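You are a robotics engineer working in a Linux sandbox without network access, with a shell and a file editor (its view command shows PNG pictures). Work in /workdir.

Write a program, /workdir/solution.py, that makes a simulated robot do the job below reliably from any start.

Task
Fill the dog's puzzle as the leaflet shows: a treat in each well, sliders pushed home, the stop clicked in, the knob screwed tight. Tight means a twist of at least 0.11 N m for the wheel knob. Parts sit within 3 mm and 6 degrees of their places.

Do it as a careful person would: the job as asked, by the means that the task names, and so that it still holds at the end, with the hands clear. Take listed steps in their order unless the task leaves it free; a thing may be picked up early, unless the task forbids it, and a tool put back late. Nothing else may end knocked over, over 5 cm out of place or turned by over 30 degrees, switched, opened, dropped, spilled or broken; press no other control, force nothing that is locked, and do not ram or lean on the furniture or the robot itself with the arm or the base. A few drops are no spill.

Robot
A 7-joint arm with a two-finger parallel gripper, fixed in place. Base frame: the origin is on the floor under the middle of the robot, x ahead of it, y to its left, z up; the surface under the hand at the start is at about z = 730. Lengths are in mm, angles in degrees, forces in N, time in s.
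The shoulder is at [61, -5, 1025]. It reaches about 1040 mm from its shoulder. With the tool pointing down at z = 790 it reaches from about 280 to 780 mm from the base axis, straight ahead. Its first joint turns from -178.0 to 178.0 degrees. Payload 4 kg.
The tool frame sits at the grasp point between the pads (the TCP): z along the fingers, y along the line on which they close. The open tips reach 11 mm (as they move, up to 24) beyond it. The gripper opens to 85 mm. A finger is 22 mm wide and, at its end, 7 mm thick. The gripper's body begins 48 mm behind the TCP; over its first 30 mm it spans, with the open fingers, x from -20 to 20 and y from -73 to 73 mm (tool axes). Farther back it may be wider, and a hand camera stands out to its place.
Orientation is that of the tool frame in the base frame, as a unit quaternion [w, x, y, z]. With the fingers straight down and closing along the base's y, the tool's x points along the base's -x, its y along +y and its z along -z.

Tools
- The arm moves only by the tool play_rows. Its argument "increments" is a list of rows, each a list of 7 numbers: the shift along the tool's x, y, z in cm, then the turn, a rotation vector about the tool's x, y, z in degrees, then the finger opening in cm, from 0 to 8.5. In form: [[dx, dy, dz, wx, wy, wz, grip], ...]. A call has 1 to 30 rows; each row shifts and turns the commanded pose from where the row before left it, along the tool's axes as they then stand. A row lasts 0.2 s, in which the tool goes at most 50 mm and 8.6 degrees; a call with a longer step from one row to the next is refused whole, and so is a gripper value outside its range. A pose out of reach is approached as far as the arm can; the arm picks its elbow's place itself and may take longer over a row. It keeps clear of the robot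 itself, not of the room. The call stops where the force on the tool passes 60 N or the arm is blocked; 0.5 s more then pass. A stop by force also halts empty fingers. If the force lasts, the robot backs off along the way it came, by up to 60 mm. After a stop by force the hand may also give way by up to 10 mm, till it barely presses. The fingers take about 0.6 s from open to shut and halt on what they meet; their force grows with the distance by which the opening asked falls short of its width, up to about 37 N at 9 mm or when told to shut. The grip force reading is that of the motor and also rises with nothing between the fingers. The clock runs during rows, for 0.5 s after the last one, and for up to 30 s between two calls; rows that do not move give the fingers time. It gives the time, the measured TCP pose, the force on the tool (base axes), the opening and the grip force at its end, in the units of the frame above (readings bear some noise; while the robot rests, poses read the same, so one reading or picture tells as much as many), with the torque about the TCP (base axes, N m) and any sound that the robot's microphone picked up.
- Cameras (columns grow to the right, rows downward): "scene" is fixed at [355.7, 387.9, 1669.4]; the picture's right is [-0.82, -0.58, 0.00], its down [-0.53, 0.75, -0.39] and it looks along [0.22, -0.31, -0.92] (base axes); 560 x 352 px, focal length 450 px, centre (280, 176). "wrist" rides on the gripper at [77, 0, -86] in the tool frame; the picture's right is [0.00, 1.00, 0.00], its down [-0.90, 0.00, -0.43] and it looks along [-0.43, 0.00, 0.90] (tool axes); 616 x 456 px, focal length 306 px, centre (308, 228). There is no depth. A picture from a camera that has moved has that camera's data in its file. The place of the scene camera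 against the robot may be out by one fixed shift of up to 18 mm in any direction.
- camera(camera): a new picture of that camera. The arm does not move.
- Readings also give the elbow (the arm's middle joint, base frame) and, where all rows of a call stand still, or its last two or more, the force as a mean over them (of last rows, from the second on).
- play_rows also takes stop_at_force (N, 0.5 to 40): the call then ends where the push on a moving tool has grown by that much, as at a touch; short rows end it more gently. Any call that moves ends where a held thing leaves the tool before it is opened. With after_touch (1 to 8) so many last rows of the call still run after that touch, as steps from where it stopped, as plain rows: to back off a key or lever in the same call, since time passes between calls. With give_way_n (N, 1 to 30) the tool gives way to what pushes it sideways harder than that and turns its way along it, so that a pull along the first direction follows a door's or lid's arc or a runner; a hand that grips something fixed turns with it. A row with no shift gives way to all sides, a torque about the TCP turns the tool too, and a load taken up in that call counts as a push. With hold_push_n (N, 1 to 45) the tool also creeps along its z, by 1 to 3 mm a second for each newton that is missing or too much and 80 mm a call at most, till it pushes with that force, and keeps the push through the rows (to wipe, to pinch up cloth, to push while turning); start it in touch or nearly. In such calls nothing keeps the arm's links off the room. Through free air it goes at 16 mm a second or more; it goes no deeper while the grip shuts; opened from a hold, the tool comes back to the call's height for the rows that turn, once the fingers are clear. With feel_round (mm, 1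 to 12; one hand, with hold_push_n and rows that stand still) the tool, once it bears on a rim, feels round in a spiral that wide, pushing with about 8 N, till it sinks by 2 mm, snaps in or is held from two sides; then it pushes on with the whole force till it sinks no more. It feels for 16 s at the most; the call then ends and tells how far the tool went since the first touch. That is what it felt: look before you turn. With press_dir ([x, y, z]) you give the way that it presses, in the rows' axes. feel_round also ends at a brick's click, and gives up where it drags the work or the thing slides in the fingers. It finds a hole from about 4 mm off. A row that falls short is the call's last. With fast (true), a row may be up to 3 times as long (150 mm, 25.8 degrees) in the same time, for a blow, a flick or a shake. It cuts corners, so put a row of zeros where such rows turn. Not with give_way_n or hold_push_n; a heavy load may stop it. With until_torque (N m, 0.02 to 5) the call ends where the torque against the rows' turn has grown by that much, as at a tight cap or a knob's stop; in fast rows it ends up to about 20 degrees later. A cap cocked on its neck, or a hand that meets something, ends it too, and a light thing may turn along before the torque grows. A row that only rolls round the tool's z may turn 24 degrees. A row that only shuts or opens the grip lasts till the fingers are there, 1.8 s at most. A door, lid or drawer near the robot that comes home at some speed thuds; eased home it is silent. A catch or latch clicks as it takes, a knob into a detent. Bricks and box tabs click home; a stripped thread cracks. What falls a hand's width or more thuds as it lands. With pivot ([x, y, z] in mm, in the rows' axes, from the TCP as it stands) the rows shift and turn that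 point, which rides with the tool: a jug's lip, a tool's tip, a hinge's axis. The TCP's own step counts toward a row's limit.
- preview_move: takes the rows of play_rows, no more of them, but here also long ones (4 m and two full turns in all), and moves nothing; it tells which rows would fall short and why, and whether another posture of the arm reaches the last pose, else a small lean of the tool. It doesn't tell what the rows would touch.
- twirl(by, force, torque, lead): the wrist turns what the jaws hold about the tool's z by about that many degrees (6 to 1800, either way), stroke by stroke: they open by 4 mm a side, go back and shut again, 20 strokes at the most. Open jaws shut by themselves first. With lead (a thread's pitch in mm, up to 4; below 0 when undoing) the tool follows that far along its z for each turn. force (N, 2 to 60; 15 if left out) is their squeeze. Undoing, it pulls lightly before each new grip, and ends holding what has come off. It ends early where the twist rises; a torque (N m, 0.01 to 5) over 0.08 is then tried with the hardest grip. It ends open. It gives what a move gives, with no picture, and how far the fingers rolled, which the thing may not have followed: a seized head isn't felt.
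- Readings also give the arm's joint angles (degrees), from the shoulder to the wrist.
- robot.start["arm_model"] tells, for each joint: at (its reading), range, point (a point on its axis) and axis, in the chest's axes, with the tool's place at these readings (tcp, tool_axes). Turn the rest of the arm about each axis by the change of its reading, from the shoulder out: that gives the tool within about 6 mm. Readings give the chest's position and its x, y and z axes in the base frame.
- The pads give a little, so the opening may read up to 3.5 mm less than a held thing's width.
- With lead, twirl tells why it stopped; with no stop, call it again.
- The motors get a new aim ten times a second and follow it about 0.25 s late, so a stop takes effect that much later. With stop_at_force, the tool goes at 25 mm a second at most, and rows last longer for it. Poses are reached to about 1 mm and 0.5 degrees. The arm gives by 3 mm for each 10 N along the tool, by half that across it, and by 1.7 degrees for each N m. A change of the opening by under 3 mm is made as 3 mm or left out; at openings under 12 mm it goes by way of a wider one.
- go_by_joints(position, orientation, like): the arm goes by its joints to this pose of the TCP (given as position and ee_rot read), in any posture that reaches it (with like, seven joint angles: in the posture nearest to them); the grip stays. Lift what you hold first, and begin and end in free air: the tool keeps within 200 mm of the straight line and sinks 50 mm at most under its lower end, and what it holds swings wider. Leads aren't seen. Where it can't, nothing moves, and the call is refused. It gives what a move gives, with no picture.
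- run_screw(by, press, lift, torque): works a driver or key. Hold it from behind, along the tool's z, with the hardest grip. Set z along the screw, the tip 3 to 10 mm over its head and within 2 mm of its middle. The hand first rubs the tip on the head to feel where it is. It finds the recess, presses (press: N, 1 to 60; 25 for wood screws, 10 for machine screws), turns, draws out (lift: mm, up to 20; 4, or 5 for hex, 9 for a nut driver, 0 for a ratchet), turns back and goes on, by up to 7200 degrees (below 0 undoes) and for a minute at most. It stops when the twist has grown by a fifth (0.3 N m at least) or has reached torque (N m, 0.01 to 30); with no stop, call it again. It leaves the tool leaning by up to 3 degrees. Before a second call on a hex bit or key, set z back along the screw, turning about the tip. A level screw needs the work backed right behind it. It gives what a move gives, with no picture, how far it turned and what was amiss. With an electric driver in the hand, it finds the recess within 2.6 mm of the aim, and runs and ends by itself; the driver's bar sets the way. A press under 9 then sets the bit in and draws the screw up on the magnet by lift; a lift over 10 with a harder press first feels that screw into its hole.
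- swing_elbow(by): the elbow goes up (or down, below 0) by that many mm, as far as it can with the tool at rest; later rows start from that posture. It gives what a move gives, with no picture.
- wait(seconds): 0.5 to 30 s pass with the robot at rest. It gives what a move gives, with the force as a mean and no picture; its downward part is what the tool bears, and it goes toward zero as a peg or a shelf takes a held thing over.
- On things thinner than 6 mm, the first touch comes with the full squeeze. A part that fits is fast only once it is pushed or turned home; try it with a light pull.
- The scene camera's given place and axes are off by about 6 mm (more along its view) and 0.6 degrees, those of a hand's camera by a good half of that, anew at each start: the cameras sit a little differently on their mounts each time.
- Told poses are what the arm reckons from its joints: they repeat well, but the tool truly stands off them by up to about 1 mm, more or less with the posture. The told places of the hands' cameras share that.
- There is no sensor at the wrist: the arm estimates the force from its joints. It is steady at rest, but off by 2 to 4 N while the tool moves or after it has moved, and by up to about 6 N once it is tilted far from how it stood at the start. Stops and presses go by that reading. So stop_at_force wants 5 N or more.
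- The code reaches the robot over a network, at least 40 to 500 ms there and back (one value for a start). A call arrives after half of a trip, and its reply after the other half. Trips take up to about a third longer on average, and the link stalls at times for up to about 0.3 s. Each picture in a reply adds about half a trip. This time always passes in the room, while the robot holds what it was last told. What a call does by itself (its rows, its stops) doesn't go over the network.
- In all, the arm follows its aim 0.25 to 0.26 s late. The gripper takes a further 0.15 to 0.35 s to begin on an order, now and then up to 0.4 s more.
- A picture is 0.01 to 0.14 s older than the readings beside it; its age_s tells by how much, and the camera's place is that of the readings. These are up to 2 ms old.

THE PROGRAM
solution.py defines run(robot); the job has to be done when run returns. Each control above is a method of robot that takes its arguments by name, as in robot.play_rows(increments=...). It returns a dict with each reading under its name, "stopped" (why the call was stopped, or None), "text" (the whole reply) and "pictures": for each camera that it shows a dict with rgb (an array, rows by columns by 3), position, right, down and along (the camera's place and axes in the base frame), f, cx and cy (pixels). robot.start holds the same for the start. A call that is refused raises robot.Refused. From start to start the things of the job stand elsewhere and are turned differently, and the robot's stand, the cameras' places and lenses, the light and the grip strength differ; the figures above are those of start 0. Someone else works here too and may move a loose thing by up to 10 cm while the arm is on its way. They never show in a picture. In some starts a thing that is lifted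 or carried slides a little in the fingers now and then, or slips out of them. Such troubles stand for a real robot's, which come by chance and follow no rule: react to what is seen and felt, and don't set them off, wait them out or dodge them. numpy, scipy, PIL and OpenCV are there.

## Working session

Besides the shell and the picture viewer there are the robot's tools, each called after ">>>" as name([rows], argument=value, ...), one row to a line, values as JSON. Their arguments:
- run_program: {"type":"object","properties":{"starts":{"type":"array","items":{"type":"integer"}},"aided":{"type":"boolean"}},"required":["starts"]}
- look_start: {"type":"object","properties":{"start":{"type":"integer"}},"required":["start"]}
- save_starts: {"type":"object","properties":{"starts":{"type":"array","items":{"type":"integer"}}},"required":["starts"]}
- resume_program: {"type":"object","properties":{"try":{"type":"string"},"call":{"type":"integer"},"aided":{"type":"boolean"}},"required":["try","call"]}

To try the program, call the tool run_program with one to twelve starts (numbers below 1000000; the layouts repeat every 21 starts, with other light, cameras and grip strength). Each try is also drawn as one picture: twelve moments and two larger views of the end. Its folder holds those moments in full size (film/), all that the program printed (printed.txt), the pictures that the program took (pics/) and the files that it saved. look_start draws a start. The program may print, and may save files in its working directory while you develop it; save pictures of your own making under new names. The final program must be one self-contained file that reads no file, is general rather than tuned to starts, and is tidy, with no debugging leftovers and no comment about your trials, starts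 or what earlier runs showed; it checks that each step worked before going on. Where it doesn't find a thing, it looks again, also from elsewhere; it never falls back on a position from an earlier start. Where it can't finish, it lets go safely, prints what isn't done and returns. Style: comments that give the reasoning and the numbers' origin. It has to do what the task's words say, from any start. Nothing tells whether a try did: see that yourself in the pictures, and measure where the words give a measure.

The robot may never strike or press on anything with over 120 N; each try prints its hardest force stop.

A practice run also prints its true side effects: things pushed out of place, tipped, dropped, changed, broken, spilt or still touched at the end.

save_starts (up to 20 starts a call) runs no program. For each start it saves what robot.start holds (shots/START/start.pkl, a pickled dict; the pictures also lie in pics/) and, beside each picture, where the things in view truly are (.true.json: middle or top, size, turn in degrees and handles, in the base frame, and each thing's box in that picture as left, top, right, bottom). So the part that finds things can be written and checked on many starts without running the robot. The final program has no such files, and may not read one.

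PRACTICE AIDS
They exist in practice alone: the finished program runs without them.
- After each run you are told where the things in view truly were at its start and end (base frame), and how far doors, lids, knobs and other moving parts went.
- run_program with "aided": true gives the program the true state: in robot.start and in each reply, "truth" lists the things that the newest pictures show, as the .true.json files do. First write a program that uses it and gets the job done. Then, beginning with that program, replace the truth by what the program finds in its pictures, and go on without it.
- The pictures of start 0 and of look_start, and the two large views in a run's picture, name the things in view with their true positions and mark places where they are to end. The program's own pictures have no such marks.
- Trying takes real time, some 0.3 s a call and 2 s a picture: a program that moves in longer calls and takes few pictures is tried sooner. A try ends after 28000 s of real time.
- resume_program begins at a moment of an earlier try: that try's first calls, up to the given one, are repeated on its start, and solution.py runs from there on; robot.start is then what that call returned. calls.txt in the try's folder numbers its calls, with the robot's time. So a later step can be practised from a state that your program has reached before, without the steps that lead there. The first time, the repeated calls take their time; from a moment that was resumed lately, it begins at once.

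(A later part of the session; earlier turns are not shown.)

```bash
cd /workdir; sed -n 1,330p dev/p5_job.py
```

```text
# ---------------------------------------------------------------------------------- the job

SURVEY_Z = 1040.0       # the tips pass 35 mm over the leaflet
CLOSE_Z = 890.0         # from here the board just fits into the picture
HOVER = 75.0            # from this far over a grasp, the camera sees the part clear of the fingers
SPARE_GAP = 16.0        # the fingers come down 8 mm clear of a part on either side
TIGHT = 0.17            # N m: half as much again as the task asks, and too little to turn the board
# A step has one try for each of these, and each new try looks from somewhere else.
SURVEY_SHIFTS = [(0, 0), (0, 0), (35, 60), (-35, -60), (35, -60), (-35, 60), (0, 30), (0, -30)]


class Job:
    def __init__(self, robot):
        self.robot = robot
        self.arm = Arm(robot)
        self.table = Table()
        self.calibrated = False
        self.leftovers = []         # the last survey's views, less the known parts; none when in doubt
        self.held = None            # the part between the fingers, in the tool frame
        self.lean = 0.0             # the hand's lean at which that part stands upright
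        self.first_shift = 0.0      # where it seemed to sit when it had just been gripped
        DBG["job"] = self  # DBG

    # ------------------------------------------------------------------------------ looking

    def guess_board(self):
        """Roughly where the board is: the largest teal patch in the scene camera's picture."""
        view = View(self.robot.camera(camera="scene")["pictures"]["scene"])
        DBG["calls"] += 1  # DBG
        _, _, stats, centres = cv2.connectedComponentsWithStats(np.uint8(view.coloured((170, 195), 0.4)))
        for index in np.argsort(-stats[1:, cv2.CC_STAT_AREA]) + 1:
            point = view.on_level(centres[index], TABLE_Z + BOARD_HEIGHT)
            if point is not None and 300 < point[0] < 900 and abs(point[1]) < 500:
                return point
        return np.array([600.0, 0.0, TABLE_Z + BOARD_HEIGHT])       # the middle of the arm's range

    def seek_board(self, view):
        """The board anywhere in a view, judged by the edges that the fitted parts leave bare."""
        pose, score = find_board(view, TABLE_Z + BOARD_HEIGHT)
        if pose is None or not self.calibrated:
            return pose, score
        moved = pose @ inverse(self.table.board)
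        hiding = [Part(part.kind, moved @ part.pose) for part in self.table.on_board()]
        return fit_board(view.without(hiding + self.in_hand()), pose, 4)

    def survey(self, shift):
        """Looks over the whole table from both sides and finds the board and the loose parts."""
        arm, table = self.arm, self.table
        middle = self.guess_board() if table.board is None else table.board[:3, 3]
        x = np.clip(middle[0] - 40, 480, 580) + shift[0]
        side = 1 if arm.roll(arm.pose) > 0 else -1
        stops = [hand_pose((x, middle[1] + shift[1] + way * y, SURVEY_Z), 180 + 90 * side * way)
                 for way in (1, -1) for y in (-250, 0, 250)]
        arm.move(arm.eased(raised(arm.aim, SURVEY_Z - arm.aim[2, 3])))
        if table.board is None:
            arm.jump(stops[0])
        views = []
        for stop in stops:
            arm.move(*map(arm.eased, arm.way(arm.aim, stop, 38)), gap=85, rest=1)
            views.append(arm.look())
        sightings = consensus([(view, *self.seek_board(view)) for view in views])
        say("boards", [fmt(p) for _, p in sightings])  # DBG
        if len(sightings) < 2:
            raise Trouble("the board is not to be seen")
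        if self.calibrated:
            board = sightings[-1][1]
            table.board = frame((*board[:2, 3], TABLE_Z + BOARD_HEIGHT), yaw_of(board))
        else:
            views = self.calibrate(sightings, views)
        table.loose = []
        for kind in KINDS:
            parts = [part for level in (TABLE_Z, table.board[2, 3]) for part in agreed(views, kind, level)
                     if table.level_at(part.pose) == level]
            say(kind.name, [(fmt(p.pose), round(float(p.score), 2)) for p in parts])  # DBG
            table.loose += parts[:table.missing(kind)]
        table.mark_out(table.loose)
        self.leftovers = self.without_known(views)

    def calibrate(self, sightings, views):
        """Finds the camera's mounting error, roughly, then with close views of the board.

        Gives all the views.
        """
        table, eye = self.table, self.arm.eye
        table.board, _ = calibrate(sightings, eye)
        table.mark_out()
        views = views + self.views_round((min(table.board[0, 3] - 30, 620), table.board[1, 3]))
        found = [(view, *fit_board(view, table.board, 8, calibrated=False)) for view in views]
        if sum(score > 0.6 for _, _, score in found[-3:]) < 2:
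            raise Trouble("the board is not where it seemed")
        table.board, scores = calibrate(consensus(found), eye)
        say("calibrated", fmt(table.board), np.round(scores, 2), dif(np.eye(4), eye.error))  # DBG
        if np.median(scores) < 0.7:
            raise Trouble("the views of the board disagree")
        self.calibrated = True
        return views

    def views_round(self, spot):
        """Close views of a spot, from its left, its far side and its right."""
        side, views = 1 if self.arm.roll(self.arm.pose) > 0 else -1, []
        for turn in (90 * side, 0, -90 * side):
            pose = hand_pose((*spot, CLOSE_Z), 180 + turn)
            while self.table.clearance(pose, hand_spheres(85)) < 20 and pose[2, 3] < SURVEY_Z:
                pose = raised(pose, 10)
            self.cross(pose, 85)
            views.append(self.arm.look())
        return views

    def without_known(self, views):
        """The views with the known parts struck out; not the wheel, as something may lie on it."""
        known = [part for part in self.table.loose + self.table.on_board() if part.kind is not WHEEL]
        return [view.without(known) for view in views]

    def in_hand(self):
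        return [Part(self.held.kind, self.arm.pose @ self.held.pose)] if self.held else []

    def check_board(self, view):
        """Finds the board anew in a close view: the arm's reckoning differs from place to place."""
        table = self.table
        pose, score = fit_board(view.without(table.on_board() + self.in_hand()), table.board, 4)
        say("  board", round(score, 2), dif(table.board, pose))  # DBG
        if score < 0.6:
            pose, score = self.seek_board(view)
            if score > 0.8 and abs(wrapped(yaw_of(pose) - yaw_of(table.board))) < 60:
                table.board = pose
            raise Trouble("the board is not where it was")
        table.board = pose

    def see_held(self, view):
        """How far the part seems to sit off its place between the pads, and how well it is seen.

        Its distance from the camera is told only by its size, too roughly; so this is the shift
        across the line of sight.
        """
        kind = self.held.kind
        pose, score = fit([view], kind, view.tool @ self.held.pose,
                          (4, 0.3, 4, 0, 0, 10 if kind is WHEEL else 0), 5, view.tool[:3, :3])
        sight = apply(self.held.pose, UP * kind.height / 2) - (inverse(view.tool) @ view.camera)[:3, 3]
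        across = np.cross((0, 1, 0), sight) / np.linalg.norm(sight)
        return (inverse(view.tool) @ pose - self.held.pose)[:3, 3] @ across, score

    def check_held(self, view):
        """The shift scatters by up to 1.5 mm as the background changes; more than 2 is a slide."""
        shift, score = self.see_held(view)
        say("  held", round(score, 2), round(shift - self.first_shift, 1), "first", round(self.first_shift, 1))  # DBG
        if score < 0.55 or abs(shift - self.first_shift) > 2:
            raise Trouble(f"the {self.held.kind.name} has slid in the fingers")

    def holds_treat(self, view, well):
        """Whether a fifth of a well's mouth shows a treat's colour; a treat is half as large."""
        mouth = Kind("well", 1, [ring(WELL_RADIUS - 1)], None, "", 0, 0)
        inside = view.mask(TREAT)[silhouette(view, mouth, self.table.board @ frame((*well, 0)))]
        say("  well", well, inside.size, inside.mean().round(2) if inside.size else None)  # DBG
        return inside.size > 100 and inside.mean() > 0.2

    def locate_begun(self):
        """Sees from above that the begun part is in its seat, a slider anywhere along its track."""
        table, view = self.table, self.arm.look()
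        self.check_board(view)
        kind, places = table.begun.kind, [table.board @ table.begun.pose]
        if kind is SLIDER:
            places += [table.board @ frame((TRACK_X, y, 0)) for y in np.arange(SLIDER_HOMES[0], BAY[1], -6)]
        view = view.without([part for part in table.on_board(begun=False) if part.kind is SLIDER])
        if kind is WHEEL:
            found = find_upright(view, WHEEL, places[0][2, 3])
        else:
            found = [fit_upright(view, SEATED.get(kind, kind), place, 4, view.mask(kind)) for place in places]
        say("  located", kind.name, [(round(p.score, 2), dif(places[0], p.pose)) for p in sorted(found, key=lambda p: -p.score)[:1]])  # DBG
        found = [part for part in found if part.score > 0.5
                 and min(apart(part.pose, place) for place in places) < 3.5]
        if not found:
            table.begun = None
            raise Trouble(f"the {kind.name} is not in its place")
        table.begun.pose = inverse(table.board) @ max(found, key=lambda part: part.score).pose
        return table.begun.pose

    # ------------------------------------------------------------------------------ handling

    def cross(self, goal, gap=None):
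        """Goes over to a pose: up, across as low as is safe, and down."""
        arm, spheres = self.arm, hand_spheres(max(gap or 0, self.arm.gap))
        if self.held:
            corners = apply(self.held.pose, self.held.kind.corners)
            spheres = np.vstack([spheres, np.c_[corners, np.zeros(len(corners))]])
        # Loose things may have been moved, so the way leads over the tallest, the 46 mm peg.
        floor, margin = (TABLE_Z + 56, 10) if self.held else (TABLE_Z + 90, 20)
        poses, heights = [arm.aim] + arm.way(arm.aim, goal, 25 if self.held else 38), []
        for pose, least in zip(poses, np.linspace(arm.aim[2, 3], goal[2, 3], len(poses))):
            rise = floor - lowest(pose, spheres)
            while self.table.clearance(raised(pose, rise), spheres) < margin and pose[2, 3] + rise < SURVEY_Z:
                rise += 4
            heights.append(max(pose[2, 3] + rise, least))
        heights = [max(heights[max(index - 1, 0):index + 2]) for index in range(len(poses))]
        poses = [arm.eased(raised(pose, height - pose[2, 3])) for pose, height in zip(poses, heights)]
        arm.move(poses[0], step=20)
        arm.move(*poses[1:], arm.eased(goal), gap=gap, rest=1)

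    def awkwardness(self, hand, room):
        """The cost of a hand's pose: little room round it, a joint near its end, a long roll."""
        arm = self.arm
        return (max(20 - room, 0) ** 2 / 4 + max(abs(arm.roll(hand)) - 120, 0) / 3
                + 3 * max(np.linalg.norm(arm.wrist(hand)) + 14 - REACH, 0)
                + abs(arm.roll(hand) - arm.roll(arm.pose)) / 30)

    def stances(self, kind, pose, lean, but=None):
        """The costs of the hand's headings on a part at `pose`, for those that are clear and in reach."""
        spheres, costs = hand_spheres(kind.width + SPARE_GAP), {}
        for heading in kind.headings:
            hand = grasp_pose(kind, pose[:3, 3], yaw_of(pose) + heading, lean)
            if self.arm.reaches(raised(hand, 30)):
                room = self.table.clearance(hand, spheres, but, above=pose[2, 3] + kind.tips - 0.5)
                if room > 0:
                    costs[heading] = self.awkwardness(hand, room)
        return costs

    def plan(self, part, places):
        """The hand's heading and lean for taking a part, such that it can set it in its places.

        A lean lengthens the reach, but the knob has to be twirled about the hand's own axis.
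        """
        kind, options = part.kind, []
        for lean in (0,) if kind is KNOB and places else (0, 4, -4, 8, -8, 12, 16, 20, 25, 30):
            penalty = 20 + 3 * abs(lean) if lean else 0
            if options and min(options)[0] < penalty:
                break
            there = [self.stances(kind, self.table.board @ place, lean) for place in places] or [{0: 0}]
            for heading, cost in self.stances(kind, part.pose, lean, part).items():
                options += [(cost + penalty + onward + misturn(kind, other - heading), heading, lean)
                            for other, onward in there[0].items() if other in there[-1]]
        say("  plan", np.round(min(options), 1) if options else None)  # DBG
        return min(options)[1:] if options else None

    def take(self, kind, places):
        """Picks up a part of this kind, in a way that suits its places on the board."""
        parts = [part for part in self.table.loose if part.kind is kind]
        if not parts:
            raise Trouble(f"no {kind.name} is to be seen")
        part = min(parts, key=lambda candidate: apart(candidate.pose, self.table.board @ places[0]))
        for _ in range(4):
            plan = self.plan(part, places)
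            if plan and self.pick(part, plan):
                return
            if not plan:
                # Too far off for the grasp that its place calls for: fetch it nearer first.
                if kind is SLIDER and not self.plan(part, []):
                    part.kind = SLIDER_ENDWISE
                if self.pick(part, self.plan(part, [])):
                    part = self.set_down()
                    self.table.loose.append(part)
                part.kind = kind
        raise Trouble(f"the hand finds no way to take the {kind.name}")

    def hover(self, part, plan):
        if not plan:
            raise Trouble(f"the hand can't get at the {part.kind.name}")
        grasp = grasp_pose(part.kind, part.pose[:3, 3], yaw_of(part.pose) + plan[0], plan[1])
        self.cross(raised(grasp, HOVER), part.kind.width + SPARE_GAP)

    def pick(self, part, plan):
        """Grips a loose part after a last look from right over it: it may have been moved.

        Gives False, without gripping, where it lies turned so that the plan has to be made anew.
        """
        kind = part.kind
        self.hover(part, plan)
        near = [found for found in find_upright(self.arm.look(), kind, part.pose[2, 3])
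                if apart(found.pose, part.pose) < 8]
        if not near:
            raise Trouble(f"the {kind.name} is not where it was")
        say("  seen", fmt(near[0].pose), round(near[0].score, 2), dif(part.pose, near[0].pose))  # DBG
        turned = wrapped(yaw_of(near[0].pose) - yaw_of(part.pose), kind.period) if kind.period else 0
        part.pose = frame(near[0].pose[:3, 3], yaw_of(part.pose) + turned)
        if abs(turned) > 10:
            return False
        self.grip(part, plan)
        self.table.loose.remove(part)
        self.first_shift, _ = self.see_held(self.arm.look())
        return True

    def grip(self, part, plan):
        arm, kind = self.arm, part.kind
        heading, self.lean = plan
        grasp = grasp_pose(kind, part.pose[:3, 3], yaw_of(part.pose) + heading, self.lean)
        arm.move(raised(grasp, kind.height - kind.tips + 8))
        self.close_on(part, grasp)
        # The pads push the part into their middle, and square a slider up.
        if kind.period == 180:
            self.held.pose = inverse(arm.pose) @ frame(part.pose[:3, 3], yaw_of(arm.pose) - heading)
        self.held.pose[1, 3] = 0

    def close_on(self, part, grasp):
        """Asks for 10 mm less than a part's width, the full force; for a treat, half of that."""
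        arm, kind = self.arm, part.kind
        if arm.feel(grasp, step=5):
            raise Trouble(f"the fingers met something on the way down to the {kind.name}")
        arm.move(gap=kind.width - (5 if kind.name == TREAT.name else 10), rest=2)
        if abs(arm.width - kind.width + 1) > 3.5:
            raise Trouble(f"the fingers did not close on the {kind.name}")
        self.held = Part(kind, inverse(arm.pose) @ part.pose)

    def seat_hand(self, seat):
        """The hand's best pose with the held part in a seat, which is given in the board's frame."""
        kind, place = self.held.kind, self.table.board @ seat
        now = yaw_of(self.arm.pose) - yaw_of(self.arm.pose @ self.held.pose)
        options = [(cost + misturn(kind, heading - now), wrapped(heading - now))
                   for heading, cost in self.stances(kind, place, self.lean).items()]
        if not options:
            raise Trouble(f"the hand can't get at the place of the {kind.name}")
        turn = min(options)[1]
        if kind.period and not misturn(kind, turn):
            turn -= wrapped(turn, kind.period)
        return place @ frame(yaw=turn) @ inverse(self.held.pose)

    def bring(self, seat, rim):
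        """Carries the part to just over the `rim` of its seat. Gives the hand's pose with it seated."""
        arm, table = self.arm, self.table
        hand = inverse(table.board) @ self.seat_hand(seat)
        self.cross(raised(table.board @ hand, rim + 14))
        view = arm.look()
        self.check_held(view)
        self.check_board(view)
        hand = table.board @ hand
        arm.move(raised(hand, rim + 5), step=10, rest=1)
        return hand

    def lower(self, hand):
        """Lowers the part to its seat, feeling for the way in where it lands on a rim."""
        arm = self.arm
        arm.feel(raised(hand, -7))
```

```bash
cd /workdir; sed -n 330,600p dev/p5_job.py; cat dev/p6_stage.py; cat dev/show.sh; cat dev/ts.py; cat dev/tf2.py; cat dev/rl.py
```

```text
        arm.feel(raised(hand, -7))
        say("  lowered", dif(hand, arm.pose))  # DBG
        if arm.pose[2, 3] > hand[2, 3] + 4:
            arm.move(rest=3, hold_push_n=10, feel_round=3)
            say("  felt", dif(hand, arm.pose))  # DBG
        if arm.pose[2, 3] > hand[2, 3] + 4:
            raise Trouble(f"the {self.held.kind.name} does not go into its place")

    def let_go(self, by=10):
        arm = self.arm
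        arm.move(arm.pose, gap=arm.width + by, rest=2)
        self.held = None
        arm.move(arm.eased(raised(arm.aim, HOVER)), step=20, rest=1)

    def set_down(self):
        """Sets the held part on a free spot of the table, near by and in easy reach."""
        arm, table, kind = self.arm, self.table, self.held.kind
        spheres, options = hand_spheres(kind.width + SPARE_GAP), []
        for spot in sorted(table.free_spots(kind.radius), key=lambda pose: apart(pose, arm.pose)):
            detour = apart(spot, arm.pose) / 10
            if options and min(options)[0] < detour:
                break
            if not arm.reaches(hand_pose(spot[:3, 3] + UP * 100, 180), spare=20):
                detour += 100
            for yaw in range(0, 360, 20):
                corners = apply(hand_pose((0, 0, 0), yaw, self.lean) @ self.held.pose, kind.corners)
                position = spot[:3, 3] - (*corners[:, :2].mean(0), corners[:, 2].min())
                hand = hand_pose(position, yaw, self.lean)
                room = table.clearance(hand, spheres) if arm.reaches(raised(hand, 30)) else 0
                if room > 3:
                    options.append((detour + self.awkwardness(hand, room), tuple(position), yaw))
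        if not options:
            raise Trouble(f"there is no room to set the {kind.name} down")
        hand = hand_pose(*min(options)[1:], self.lean)
        self.cross(raised(hand, 20))
        arm.feel(raised(hand, -10), step=3)
        pose = arm.pose @ self.held.pose
        self.let_go(SPARE_GAP)
        return Part(kind, frame((*pose[:2, 3], TABLE_Z), yaw_of(pose)))

    # ------------------------------------------------------------------------------ mishaps

    def free_hand(self):
        """Lets go safely: a part that is carried is set down first."""
        arm = self.arm
        if self.held and not self.table.begun and arm.width > self.held.kind.width - 4:
            self.set_down()
        elif self.held or arm.pose[2, 3] < CLOSE_Z:
            self.let_go()

    def rescue(self, kind):
        """Seeks a part that stands neither on the table nor on the board, as after a fall."""
        table = self.table
        if kind is TREAT:
            views = self.views_round(table.board[:2, 3])
            table.fitted += [Part(TREAT, frame((*well, -WELL_DEPTH))) for well in table.empty_wells()
                             if sum(self.holds_treat(view, well) for view in views) > 1]
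            if not table.missing(TREAT):
                return
        # A part is carried within the work area, and does not bounce or roll far from it.
        for stray in [part for part in strays(self.leftovers, kind) if table.beyond(part.pose) < 80][:3]:
            views = self.without_known(self.views_round(stray.pose[:2, 3]))
            near = [part for part in strays(views, kind) if apart(part.pose, stray.pose) < 30]
            part = fit_fallen(views, kind, (near + [stray])[0].pose)
            say("  stray", fmt(stray.pose), round(stray.score, 1), fmt(part.pose), "tilt", round(tilt_of(part.pose)), round(part.score, 2))  # DBG
            if part.score > 0.6:
                table.mark_out([part])
                if tilt_of(part.pose) > 7:
                    self.stand_up(part)
                    raise Trouble(f"the {kind.name} had fallen over")
                table.loose.append(Part(kind, frame(part.pose[:3, 3], yaw_of(part.pose))))
                return

    def stand_up(self, part):
        """Takes a tipped part and sets it down with the hand leant the other way.

        From 30 degrees each part tips onto its foot; one that is upside down takes two goes.
        """
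        options = []
        for kind, hand, upright in righting_grasps(part):
            spheres, lean = hand_spheres(kind.width + SPARE_GAP), float(np.clip(upright, *LEANS))
            room = self.table.clearance(hand, spheres)
            if room > 0.5 and lowest(hand, spheres) > TABLE_Z + 1 and self.arm.reaches(raised(hand, 40)):
                cost = (self.awkwardness(hand, room) + abs(lean_of(hand)) + 1.5 * abs(lean)
                        + 2 * abs(upright - lean) + 20 * max(abs(upright - lean) - 30, 0))
                options.append((cost, kind, hand, lean))
        if not options:
            raise Trouble(f"the hand can't get at the fallen {part.kind.name}")
        _, kind, hand, self.lean = min(options, key=lambda option: option[0])
        say("  stand up", fmt(hand), "lean", round(lean_of(hand)), "to", round(self.lean), "width", kind.width)  # DBG
        self.cross(hand @ frame((0, 0, -40)), kind.width + SPARE_GAP)
        self.close_on(Part(kind, part.pose), hand)
        self.held.pose[1, 3] = 0
        self.set_down()

    # ------------------------------------------------------------------------------ the steps

    def attempt(self, kind, step, *arguments):
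        """Does a step. After any trouble it frees the hand, looks round anew and tries again."""
        for shift in SURVEY_SHIFTS:
            say("STEP", kind.name, arguments)  # DBG
            try:
                if not self.leftovers:
                    self.free_hand()
                    self.survey(shift)
                if self.table.missing(kind):
                    self.rescue(kind)
                step(*arguments)
                return True
            except (Trouble, self.robot.Refused) as trouble:
                say("TROUBLE", trouble)  # DBG
                print(f"Looking again: {trouble}")
                self.leftovers = []
        return False

    def insert(self, kind, places, rim):
        """Leaves the hand on a part in the first of its places, or on one that is past that already.

        A part that is found between its places is never lifted: the board might come with it.
        """
        table, span = self.table, np.sort([place[:3, 3] for place in places], axis=0)
        for part in [part for part in table.loose if part.kind is kind]:
            pose = inverse(table.board) @ part.pose
            if not table.begun and np.linalg.norm(pose[:3, 3] - np.clip(pose[:3, 3], span[0], span[-1])) < 4:
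                table.loose.remove(part)
                table.begun = Part(kind, pose)
        if table.begun:
            part = table.on_board()[-1]
            self.hover(part, self.plan(part, []))
            self.locate_begun()
            part = table.on_board()[-1]
            plan = self.plan(part, places[-1:])
            self.hover(part, plan)
            self.grip(part, plan)
        else:
            self.take(kind, places)
            self.lower(self.bring(places[0], rim))
            table.begun = Part(kind, places[0])

    def confirm(self, home, within=3.0):
        """Lets go of the begun part and sees that it is home, and turned right where that matters."""
        table, kind = self.table, self.table.begun.kind
        self.let_go(10 if self.held else 0)
        pose = self.locate_begun()
        if apart(pose, home) > within or (kind is WHEEL and abs(yaw_of(pose)) > 2.5):
            raise Trouble(f"the {kind.name} is not home")
        table.fitted.append(Part(kind, home))
        table.begun = None

    def fill_well(self):
        """The fingers don't fit into a well, so they let go 2 mm over its rim, or over the track's."""
        for well in self.table.empty_wells()[:1]:
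            rim = TRACK_HEIGHT if well[0] == TRACK_X else 0
            seat = frame((*well, rim + 2 - TREAT.tips))
            self.take(TREAT, [seat])
            self.arm.feel(self.bring(seat, TREAT.tips), step=3)
            self.let_go(8)
            view = self.arm.look()
            self.check_board(view)
            if not self.holds_treat(view, well):
                raise Trouble("the treat is not in its well")
            self.table.fitted.append(Part(TREAT, frame((*well, -WELL_DEPTH))))

    def fit_slider(self, home):
        """Drops a slider into the bay and pushes it along the track till it bears on its end."""
        arm, table, end = self.arm, self.table, frame((TRACK_X, home, 0))
        self.insert(SLIDER, [frame(BAY), end], TRACK_HEIGHT)
        start, along = arm.pose, table.board[:3, 1]
        travel = home - (inverse(table.board) @ start @ self.held.pose)[1, 3]
        arm.feel(frame(along * (travel - 2)) @ start, step=4)
        # The last push aims 4 mm past the home, which the arm's give turns into about 6 N.
        if apart(arm.pose, start) > travel - 8:
            arm.move(frame(along * (travel + 4)) @ start, step=2, rest=1, pressing=True)
        reached = (inverse(table.board) @ arm.pose @ self.held.pose)[1, 3]
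        say("  slid", round(reached - home, 1), arm.force)  # DBG
        table.begun.pose = frame((TRACK_X, min(reached, home), 0))
        self.confirm(end, within=1.8)

    def fit_stop(self):
        """Presses ever harder till the stop is heard to snap in; 4 mm more make about 7 N more.

        Push fits take up to 45 N, and the robot itself stops at 60.
        """
        arm = self.arm
        if not self.table.begun:
            arm.heard = ""
        self.insert(STOP, [frame(BAY)], TRACK_HEIGHT)
        start = arm.pose
        for depth in range(6, 50, 4):
            if "snap" in arm.heard or arm.force[2] > 48:
                break
            arm.move(raised(start, -depth), step=2.5, rest=2, pressing=True)
            say("  pressed", depth, arm.force, dif(start, arm.pose))  # DBG
        arm.move(arm.pose, step=5, rest=1)
        if "snap" not in arm.heard:
            raise Trouble("the stop did not click in")
        self.confirm(frame(BAY))

    def fit_peg(self):
        self.insert(PEG, [frame(PEG_SEAT)], -PEG_SEAT[2])
        self.confirm(frame(PEG_SEAT))

    def fit_wheel(self):
        """Sets the wheel on the post, then turns it till its window faces the track."""
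        arm = self.arm
        self.insert(WHEEL, [frame(POST)], POST_HEIGHT)
        # Its round hub may have rolled between the pads.
        wheel, score = fit([arm.look()], WHEEL, arm.pose @ self.held.pose, (3, 3, 1, 0, 0, 10), 7)
        say("  turn", round(score, 2), dif(self.in_hand()[0].pose, wheel), dif(self.table.board @ frame(POST), wheel))  # DBG
        if score > 0.6:
            self.held.pose = inverse(arm.pose) @ wheel
        angle = arm.roll(self.seat_hand(frame(POST))) - arm.roll(arm.pose)
        pivot = frame((arm.pose @ self.held.pose)[:3, 3])
        if abs(angle) > 1:
            arm.move(*[raised(pivot @ frame(yaw=turn) @ inverse(pivot) @ arm.pose, 1)
                       for turn in np.linspace(0, angle, int(abs(angle) / 5) + 2)], rest=1)
        self.confirm(frame(POST))

    def fit_knob(self):
        """Screws the knob down. It is tight when the twist rises at the thread's end, not before."""
        arm, table = self.arm, self.table
        self.insert(KNOB, [frame((*POST[:2], POST_HEIGHT)), frame(KNOB_SEAT)], 1)
        knob, left = self.held, table.begun.pose[2, 3] - KNOB_SEAT[2]
        self.held = None
        for _ in range(5):      # a call ends after a minute, which is two turns or so
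            left -= arm.twirl(np.clip((left + 3) / PITCH * 360, 90, 1800), torque=TIGHT)
            say("  twirled", round(left, 1), arm.reply["stopped"])  # DBG
            if arm.reply["stopped"] or left < -2.5:
                break
        table.begun.pose[2, 3] = KNOB_SEAT[2] + max(left, 0)
        if "torque asked for" not in (arm.reply["stopped"] or ""):
            table.begun = None
            raise Trouble("the knob does not take the thread")
        if left > 2:
            arm.twirl(-1800)
            self.held, table.begun = knob, None
            raise Trouble("the knob sat askew on the thread")
        self.confirm(frame(KNOB_SEAT))


def misturn(kind, turn):
    """The cost of setting a part down turned: the wheel then has to be turned right on its post."""
    error = abs(wrapped(turn, kind.period)) if kind.period else 0
    return 0 if error < 8 else 60 + error / 10


def run(robot):
    job = Job(robot)
    steps = [(TREAT, job.fill_well)] * len(WELLS)
    steps += [(SLIDER, job.fit_slider, home) for home in SLIDER_HOMES]
    steps += [(STOP, job.fit_stop), (PEG, job.fit_peg), (WHEEL, job.fit_wheel), (KNOB, job.fit_knob)]
    while steps and job.attempt(*steps[0]):
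        steps.pop(0)
    try:
        job.free_hand()
    except (Trouble, robot.Refused) as trouble:
        print(f"The hand is not clear: {trouble}")
    if steps:
        print("Not fitted:", ", ".join(kind.name for kind, *_ in steps))
    else:
        print("The puzzle is filled and the knob is tight.")


def run(robot):
    """Practice only: lets parts go in mid-carry, to try the recovery."""
    job = Job(robot); arm, table = job.arm, job.table
    rng = np.random.default_rng(int(abs(robot.start["position"][0] * 100 + robot.start["position"][1] * 10)))
    S = {TREAT: [frame((*WELLS[2], -2))], SLIDER: [frame(BAY)], STOP: [frame(BAY)], PEG: [frame(PEG_SEAT)], WHEEL: [frame(POST)], KNOB: [frame(KNOB_SEAT)]}
    for index in rng.permutation(6):
        kind = KINDS[index]
        def drop():
            job.take(kind, S[kind])
            share = rng.uniform(0.0, 1.0)
            spot = arm.pose[:3, 3] * (1 - share) + (table.board @ S[kind][0])[:3, 3] * share
            lean = rng.choice([0, 15]) if kind is WHEEL else rng.choice([0, 40, 55, 70, 70])
            yaw = arm.bearing(spot) + 180 + rng.uniform(-40, 40)
            if np.hypot(spot[0] - 60, spot[1]) < 500: yaw = arm.bearing(spot) + 180 + rng.choice([-100, 100])
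            goal = hand_pose((*spot[:2], 800), yaw, lean)
            corners = apply(job.held.pose, kind.corners)
            spheres = np.vstack([hand_spheres(kind.width + 16), np.c_[corners, np.zeros(len(corners))]])
            while lowest(goal, spheres) < 786 or table.clearance(goal, spheres) < 10: goal = raised(goal, 3)
            job.cross(goal)
            say("DROP", kind.name, fmt(arm.pose), "lean", round(lean_of(arm.pose)), "J", arm.reply["joint angles"])
            job.let_go(16)
            job.leftovers = []
        if not job.attempt(kind, drop):
            continue
        def check():
            say("RESULT", kind.name, "missing", table.missing(kind))
        job.attempt(kind, check)
show () 
{ 
    echo "== $1 $2";
    awk -v a=$2 -v b=$3 '{ if (match($0,/^ *#[0-9]+/)) {n=substr($1,2)+0} else if (match($0,/^\[[0-9]+\]/)) {n=substr($1,2)+0}; if (n>=a && n<=b) print }' runs/${R:-009}_start$1/log.txt | sed -e 's/np.float64//g' -e 's/| mean force.*\]//' -e 's/mean force: \[[^]]*\]//' | cut -c1-${4:-190}
}
import re,sys
exec(open('dev/rl.py').read())
N={'treat':'round dog treat','slider':'slider','stop':'track stop','cover peg':'cover peg','wheel':'window wheel','knob':'wheel knob'}
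for d in sorted(glob.glob(f'runs/{sys.argv[1]}*')):
    L=looks(os.path.basename(d)); print('==',d[-3:]); kind=None; last=None
    for line in open(d+'/log.txt'):
        m=re.match(r'\[(\d+)\] +(DROP|stray|stand up|TROUBLE|RESULT)(.*)',line)
        if not m: continue
        c,w,rest=int(m[1]),m[2],m[3].strip()
        if w=='DROP':
            kind=rest.split(' (')[0]; xy=np.array(re.search(r'\(([-\d.]+),([-\d.]+)',rest).groups(),float)
            ts={tuple(t['centre']):t for k in L if c<k<c+22 for t in L[k]['truth'] if t['name']==N[kind]}
            before={tuple(t['centre']) for k in L if k<c for t in L[k]['truth']}
            ts=[t for k,t in ts.items() if k not in before]
            print(f" [{c}] DROP {kind} {xy.round()} {rest.split('lean')[1].split('J')[0]}->",[(t['centre'],t['tilt']) for t in ts[:1]])
        else:
            out=w+' '+rest[:95]
            if w=='RESULT' and rest.endswith('0'): continue
            key=re.sub(r'[-\d.]+','',out)
            seen=locals().setdefault('cnt',{}); cnt[(d,kind,key)]=cnt.get((d,kind,key),0)+1
            if cnt[(d,kind,key)]<=2: print(f"     [{c}] {out}")
import time
exec(open('dev/rl.py').read())
for run in ('009_start101','009_start108','009_start104'):
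    L=looks(run); cs=[c for c in L if 17<=c<=22]; V=list(views(L,cs).values())
    T={}
    for c in cs:
        for t in L[c]['truth']: T[tuple(t['centre'])]=t
    for k in KINDS:
        for s in strays(V,k)[:1]:
            t0=time.time(); p=fit_fallen(V,k,s.pose); t1=time.time()-t0
            c=apply(p.pose,UP*k.height/2)
            t=min(T.values(),key=lambda t:np.linalg.norm(np.subtract(t['centre'],c)))
            print(k.name,f'{t1:.1f}s',round(s.score,1),t['name'],(c-t['centre']).round(1),'tilt',round(tilt_of(p.pose)),round(p.score,2))
"""replay helpers for a run folder"""
import sys,pickle,json,glob,os
exec(open('dev/p1_model.py').read()+open('dev/p2_vision.py').read())
K={k.name:k for k in KINDS}
def looks(run):
    d=glob.glob(f'runs/{run}*')[0]
    L=pickle.load(open(d+'/looks.pkl','rb')); fs=[f for f in sorted(glob.glob(d+'/pics/*_wrist.png')) if not os.path.basename(f).startswith('000_')]
    fs=fs[-len(L):]
    for r,f in zip(L,fs): r['file']=f
    return {r['call']:r for r in L}
def pic(f):
    j=json.load(open(f[:-4]+'.json')); j=dict(j); j['rgb']=cv2.imread(f)[...,::-1].copy(); return j
def views(L,calls=None):
    eye=Eye(); eye.error=L[max(L)]['error']; out={}
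    for c,r in L.items():
        p=pic(r['file']) if calls is None or c in calls else None
        if p: out[c]=View(p,eye,r['tool'],r['gap'])
    return out
def draw(view,items,box=None,z=1):
    im=np.clip(view.rgb,0,255).astype(np.uint8).copy()
    im=cv2.resize(im,None,fx=z,fy=z,interpolation=cv2.INTER_CUBIC)
    for shape,pose in items:
        p,n=shape.outline(view,pose); U=view.project(apply(pose,p))
        for u in U[view.shows(U)]: cv2.circle(im,tuple(np.round((u+.5)*z-.5).astype(int)),0,(0,255,0),-1)
    if box is not None:
        x,y,w,h=[int(b*z) for b in box]; im=cv2.getRectSubPix(im,(w,h),(x,y))
    return im
def sheet(ims,cols,out='v/a.png'):
    ims=list(ims)
    while len(ims)%cols: ims.append(ims[0]*0)
    cv2.imwrite(out,np.vstack([np.hstack(ims[k:k+cols]) for k in range(0,len(ims),cols)])[...,::-1])
def label(im,t):
    cv2.putText(im,str(t),(3,14),0,.5,(255,255,0),1); return im
def dif(a, b):
    d = inverse(a) @ b
    return f"d{d[:3,3].round(1)} r{Rotation.from_matrix(d[:3,:3]).as_rotvec(degrees=True).round(1)}"
```

```bash
cd /workdir; grep -c "out of reach" runs/009*/log.txt runs/010*/log.txt; grep -h "out of reach" runs/009*/log.txt | cut -c1-260 | head -12; grep -h "out of reach" runs/010*/log.txt | cut -c1-260 | head -6; grep -h "rolled" runs/009_start101/log.txt | cut -c1-420 | head -4; grep -h "^\['" runs/010_start101/log.txt | head -3
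```

```text
runs/009_start101/log.txt:0
runs/009_start102/log.txt:0
runs/009_start103/log.txt:0
runs/009_start104/log.txt:0
runs/009_start105/log.txt:0
runs/009_start106/log.txt:0
runs/009_start107/log.txt:0
runs/009_start108/log.txt:0
runs/009_start109/log.txt:0
runs/009_start111/log.txt:0
runs/009_start112/log.txt:0
runs/009_start113/log.txt:0
runs/010_start101/log.txt:4
runs/010_start102/log.txt:5
runs/010_start103/log.txt:4
runs/010_start104/log.txt:5
runs/010_start107/log.txt:9
runs/010_start111/log.txt:6
runs/010_start112/log.txt:115
runs/010_start113/log.txt:5
    #34 R168 t66.2 [497.7, -176.5, 1450.3] y-99.0 l63.1 F[1.1, -2.1, -3.1] Tz-0.24 w25.2 26.2 J46,125  out of reach, approached as far as the arm can: row 30 (row 30: joint 6 at its end (1 is at the shoulder); short by 0.0 mm and 7.0 degrees)
    #35 R171 t67.0 [497.7, -177.0, 1449.6] y-98.1 l62.2 F[3.0, -3.5, -2.9] Tz-0.52 w25.2 26.6 J47,124  out of reach, approached as far as the arm can: row 1 (row 1: joint 6 at its end (1 is at the shoulder); short by 0.0 mm and 7.0 degrees)
    #83 R407 t167.2 [608.8, -101.5, 899.7] y-161.1 l34.5 F[-0.6, 0.0, 0.5] Tz0.07 w28.8 27.1 J17,28  out of reach, approached as far as the arm can: row 14 (row 14: joint 6 at its end (1 is at the shoulder); short by 12.0 mm and 1.0 degrees)
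    #300 R1505 t582.5 [560.0, 53.6, 837.9] y167.0 l43.8 F[0.1, 2.0, -4.0] Tz0.18 w31.6 22.6 J-24,-22  out of reach, approached as far as the arm can: row 17 (row 17: joint 6 at its end (1 is at the shoulder); short by 6.0 mm and 1.0 degrees)
    #57 R277 t109.1 [682.6, 3.0, 1015.5] y-164.0 l12.9 F[0.9, -0.6, 0.7] Tz0.07 w13.9 28.5 J20,15  out of reach, approached as far as the arm can: row 23 (row 23: joint 6 at its end (1 is at the shoulder); short by 23.0 mm and 2.0 degrees)
    #108 R500 t209.8 [482.5, -15.6, 791.1] y-178.1 l-36.8 F[3.0, -0.3, 2.5] Tz-0.08 w46.4 0.0 J-37,38  out of reach, approached as far as the arm can: row 24 (row 24: joint 4 at its end (1 is at the shoulder); short by 2.0 mm and 3.0 degrees)
    #197 R1108 t355.9 [615.7, 149.7, 815.3] y4.4 l-0.5 F[-0.7, -0.5, 1.7] Tz0.09 w47.2 0.1 J42,-165  mean force: [-0.19, -0.42, 1.65] | fingers rolled: 960.0 | strokes: 6
    #198 R1392 t416.2 [615.7, 149.7, 813.0] y4.0 l-0.1 F[-2.9, -0.8, 0.7] Tz0.08 w47.2 0.0 J42,-165  mean force: [-2.91, -0.91, 0.7] | fingers rolled: 720.0 | strokes: 5
    #199 R1558 t454.1 [616.2, 149.2, 813.4] y-171.1 l0.7 F[-1.9, -0.7, -1.6] Tz0.06 w46.4 0.1 J-4,-7 the twist at the wrist rose to the torque asked for mean force: [-1.85, -0.79, -1.52] | fingers rolled: 219.0 | strokes: 4 | stopped: the twist at the wrist rose to the torque asked for
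    #204 R1630 t470.5 [615.8, 149.2, 813.0] y-179.8 l0.7 F[-1.7, -0.2, 0.9] Tz0.05 w47.2 0.0 J-1,-14 the twist at the wrist rose to the torque asked for mean force: [-1.93, -0.2, 0.85] | fingers rolled: 2.0 | strokes: 2 | stopped: the twist at the wrist rose to the torque asked for
['stopped', 'text', 'time', 'position', 'ee_rot', 'contact_force', 'torque', 'grip_width', 'finger_force', 'joint angles', 'elbow', "joints allow a turn about the tool's z of", 'chest position', 'chest axes', 'truth', 'pictures']
```

```bash
cd /workdir; python3 dev/ts.py 010 | cut -c1-150 | grep -v "^     .*TROUBLE no " | head -120
```

```text
== 101
 [35] DROP stop [ 498. -177.]  62 -> [([210.0, 285.0, 17.0], 114)]
     [50] RESULT stop missing 1
 [59] DROP slider [472. 160.]  -70 -> [([450.0, 174.0, 743.0], 121)]
 [84] DROP cover peg [ 534. -139.]  -4 -> [([579.0, -66.0, 748.0], 99)]
     [108] stray (578.8,-67.7,721.0 y-0.0) 3.3 (579.1,-88.8,752.7 y56.0) tilt 101 0.72
     [108] TROUBLE the hand can't get at the fallen cover peg
     [132] stray (579.0,-64.2,721.0 y-0.0) 3.3 (579.2,-88.7,753.4 y94.5) tilt 101 0.69
     [132] TROUBLE the hand can't get at the fallen cover peg
 [301] DROP knob [462.  85.]  -6 -> [([494.0, 95.0, 739.0], 0)]
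 [327] DROP treat [449.  38.]  -55 -> [([439.0, 64.0, 736.0], 0)]
 [353] DROP wheel [618. 156.]  -15 -> [([676.0, 238.0, 759.0], 21)]
     [377] stray (674.3,230.4,745.0 y-0.0) 4.5 (675.7,233.3,749.7 y-18.4) tilt 21 1.0
     [377] stand up (676.5,243.5,785.3 y85.4) lean -10 to -11 width 33
     [386] TROUBLE the wheel had fallen over
== 102
 [33] DROP knob [688. 180.]  -40 -> [([708.0, 185.0, 769.0], 0)]
 [58] DROP slider [632. -48.]  -42 -> [([528.0, -146.0, 743.0], 121)]
 [82] DROP cover peg [645.  -8.]  0 -> [([535.0, -12.0, 748.0], 99)]
     [106] stray (538.1,-13.3,727.0 y-0.0) 4.5 (557.9,-12.1,752.4 y-9.3) tilt 100 0.86
     [106] stand up (508.7,-14.0,759.0 y-177.8) lean -40 to -20 width 30
     [115] TROUBLE the cover peg had fallen over
 [140] DROP treat [634.  98.]  -13 -> [([534.0, 49.0, 736.0], 0)]
 [165] DROP stop [593. -70.]  -2 -> [([605.0, -97.0, 747.0], 114)]
     [189] stray (607.0,-100.6,733.0 y-0.0) 3.6 (611.2,-108.9,751.8 y145.1) tilt 114 1.0
     [189] stand up (596.4,-83.6,758.4 y-59.6) lean 20 to 50 width 25
     [199] TROUBLE the stop had fallen over
 [223] DROP wheel [741. 171.]  -15 -> [([769.0, 271.0, 741.0], 0)]
== 103
 [34] DROP stop [494.  47.]  4 -> [([459.0, 27.0, 744.0], 0)]
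 [60] DROP knob [636. 235.]  -40 -> [([668.0, 294.0, 739.0], 180)]
 [84] DROP wheel [664. 231.]  0 -> [([664.0, 286.0, 758.0], 20)]
     [108] stray (663.3,278.1,739.0 y-0.0) 4.3 (664.0,283.5,753.3 y-172.1) tilt 160 0.95
     [108] stand up (664.0,286.4,742.1 y-89.0) lean -30 to -20 width 107.49364732350023
     [112] TROUBLE the fingers met something on the way down to the wheel
     [136] stray (663.1,285.7,739.0 y-0.0) 4.3 (664.4,291.9,751.9 y-172.3) tilt 162 0.94
     [136] stand up (664.3,296.1,741.6 y-88.6) lean -40 to -20 width 107.45028482667499
     [139] TROUBLE the fingers met something on the way down to the wheel
 [164] DROP slider [560. 152.]  48 -> [([468.0, 265.0, 743.0], 121)]
 [189] DROP treat [697.  25.]  -40 -> [([689.0, 22.0, 748.0], 90)]
 [224] DROP cover peg [604. -23.]  -20 -> [([-890.0, -534.0, 18.0], 99)]
     [248] stray (693.9,478.1,793.0 y-0.0) 1.9 (696.7,477.9,771.8 y30.2) tilt 2 0.72
== 104
 [33] DROP wheel [635. 308.]  0 -> [([636.0, 319.0, 758.0], 19)]
     [57] stray (634.6,311.8,745.0 y-0.0) 4.4 (636.3,315.8,747.3 y35.1) tilt 19 0.98
     [57] stand up (635.6,325.3,782.9 y-85.7) lean 10 to 9 width 33
     [66] TROUBLE the wheel had fallen over
 [90] DROP knob [633. 184.]  13 -> [([611.0, 219.0, 769.0], 0)]
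 [115] DROP stop [ 718. -168.]  -30 -> [([594.0, -20.0, 747.0], 114)]
 [139] DROP cover peg [657.  12.]  -55 -> [([711.0, -84.0, 753.0], 0)]
 [164] DROP slider [617.  69.]  20 -> [([472.0, 70.0, 744.0], 0)]
     [197] stray (463.8,32.9,733.0 y-0.0) 3.4 (462.9,37.8,732.0 y35.9) tilt 27 1.0
     [197] TROUBLE the hand can't get at the fallen treat
     [228] stray (463.9,33.0,733.0 y-0.0) 3.5 (461.3,34.5,732.6 y19.7) tilt 44 1.0
     [228] TROUBLE the hand can't get at the fallen treat
 [294] DROP treat [656.  92.]  9 -> [([650.0, 49.0, 766.0], 180)]
== 107
 [34] DROP cover peg [574.  99.]  40 -> [([492.0, 58.0, 748.0], 99)]
     [60] stray (494.2,57.6,727.0 y-0.0) 3.8 (512.2,67.3,752.7 y-89.6) tilt 100 0.88
     [60] stand up (473.1,48.8,762.4 y25.4) lean 20 to 50 width 30
     [70] TROUBLE the cover peg had fallen over
 [94] DROP treat [623.  92.]  -70 -> [([606.0, 127.0, 736.0], 180)]
     [117] TROUBLE the fingers did not close on the stop
 [142] DROP stop [ 509. -106.]  54 -> [([485.0, 263.0, 744.0], 0)]
     [165] TROUBLE stopped in row 4: the held thing left the tool; the commanded pose is now the measured one
 [189] DROP wheel [728. 196.]  0 -> [([715.0, 308.0, 741.0], 0)]
 [213] DROP slider [654.  82.]  -40 -> [([690.0, 88.0, 779.0], 18)]
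 [237] DROP knob [644. 180.]  -40 -> [([678.0, 177.0, 769.0], 0)]
== 111
 [34] DROP knob [585. 263.]  -70 -> [([478.0, 276.0, 745.0], 86)]
 [61] DROP treat [618.  86.]  -39 -> [([646.0, 81.0, 766.0], 0)]
 [85] DROP wheel [660. 399.]  -1 -> [([659.0, 399.0, 741.0], 0)]
 [111] DROP stop [683. -79.]  3 -> [([657.0, -30.0, 744.0], 0)]
 [135] DROP slider [635. 106.]  -40 -> [([676.0, 127.0, 780.0], 15)]
 [159] DROP cover peg [600. -60.]  -40 -> [([690.0, -90.0, 748.0], 99)]
     [183] stray (693.9,-91.8,727.0 y-0.0) 1.9 (668.4,-83.1,752.0 y-58.4) tilt 99 0.78
     [183] stand up (706.1,-95.5,763.5 y161.7) lean 10 to 50 width 30
     [192] TROUBLE the cover peg had fallen over
== 112
 [33] DROP wheel [594. 440.]  -15 -> [([598.0, 446.0, 741.0], 0)]
 [58] DROP knob [394. 219.]  -55 -> [([426.0, 276.0, 745.0], 86)]
 [83] DROP stop [418.  95.]  -70 -> [([442.0, -80.0, 744.0], 0)]
 [108] DROP treat [392. 287.]  -40 -> [([403.0, 258.0, 736.0], 0)]
     [143] stray (786.0,133.1,769.0 y-0.0) 2.9 (787.1,132.0,767.4 y-166.0) tilt 80 0.72
     [143] stand up (758.7,133.7,781.5 y176.4) lean -50 to -20 width 21
     [148] TROUBLE the fingers did not close on the treat
     [181] stray (785.2,133.9,769.0 y-0.0) 4.6 (788.4,135.8,758.8 y-97.7) tilt 79 0.61
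     [181] stand up (760.2,137.2,773.3 y177.3) lean -50 to -20 width 21
     [186] TROUBLE the fingers did not close on the treat
     [280] TROUBLE the treat had fallen over
     [376] RESULT treat missing 1
 [413] DROP slider [625. 112.]  -34 -> [([752.0, 200.0, 743.0], 121)]
     [437] stray (807.9,78.2,763.0 y-0.0) 2.0 (802.9,85.1,763.1 y39.7) tilt 41 0.31
     [446] stray (829.2,53.4,739.0 y-0.0) 1.9 (817.1,52.3,783.0 y-17.8) tilt 115 0.34
     [455] RESULT slider missing 1
 [465] DROP cover peg [509.  33.]  0 -> [([532.0, -37.0, 748.0], 99)]
     [489] stray (531.2,-35.1,721.0 y-0.0) 3.8 (525.9,-16.1,753.5 y-57.3) tilt 102 0.91
     [489] stand up (539.0,-56.9,762.1 y-72.2) lean -20 to -20 width 30
     [493] TROUBLE the fingers did not close on the cover peg
     [517] stray (531.6,-34.8,721.0 y-0.0) 3.8 (526.1,-16.1,754.0 y-73.3) tilt 103 0.89
     [517] stand up (539.1,-56.9,762.4 y-72.2) lean -20 to -20 width 30
     [521] TROUBLE the fingers did not close on the cover peg
== 113
 [33] DROP knob [541. 275.]  30 -> []
     [48] RESULT knob missing 1
 [57] DROP slider [509.  26.]  0 -> []
 [81] DROP stop [535.  17.]  -55 -> []
 [106] DROP cover peg [587. -98.]  33 -> []
 [139] DROP treat [564.  58.]  0 -> []
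     [174] stray (563.6,69.4,769.0 y-0.0) 3.4 (563.0,75.3,770.6 y-86.9) tilt 88 0.97
     [174] stand up (563.6,65.2,788.3 y93.4) lean -20 to 50 width 21
     [183] TROUBLE the treat had fallen over
     [207] RESULT treat missing 1
 [216] DROP wheel [645. 308.]  0 -> []
```

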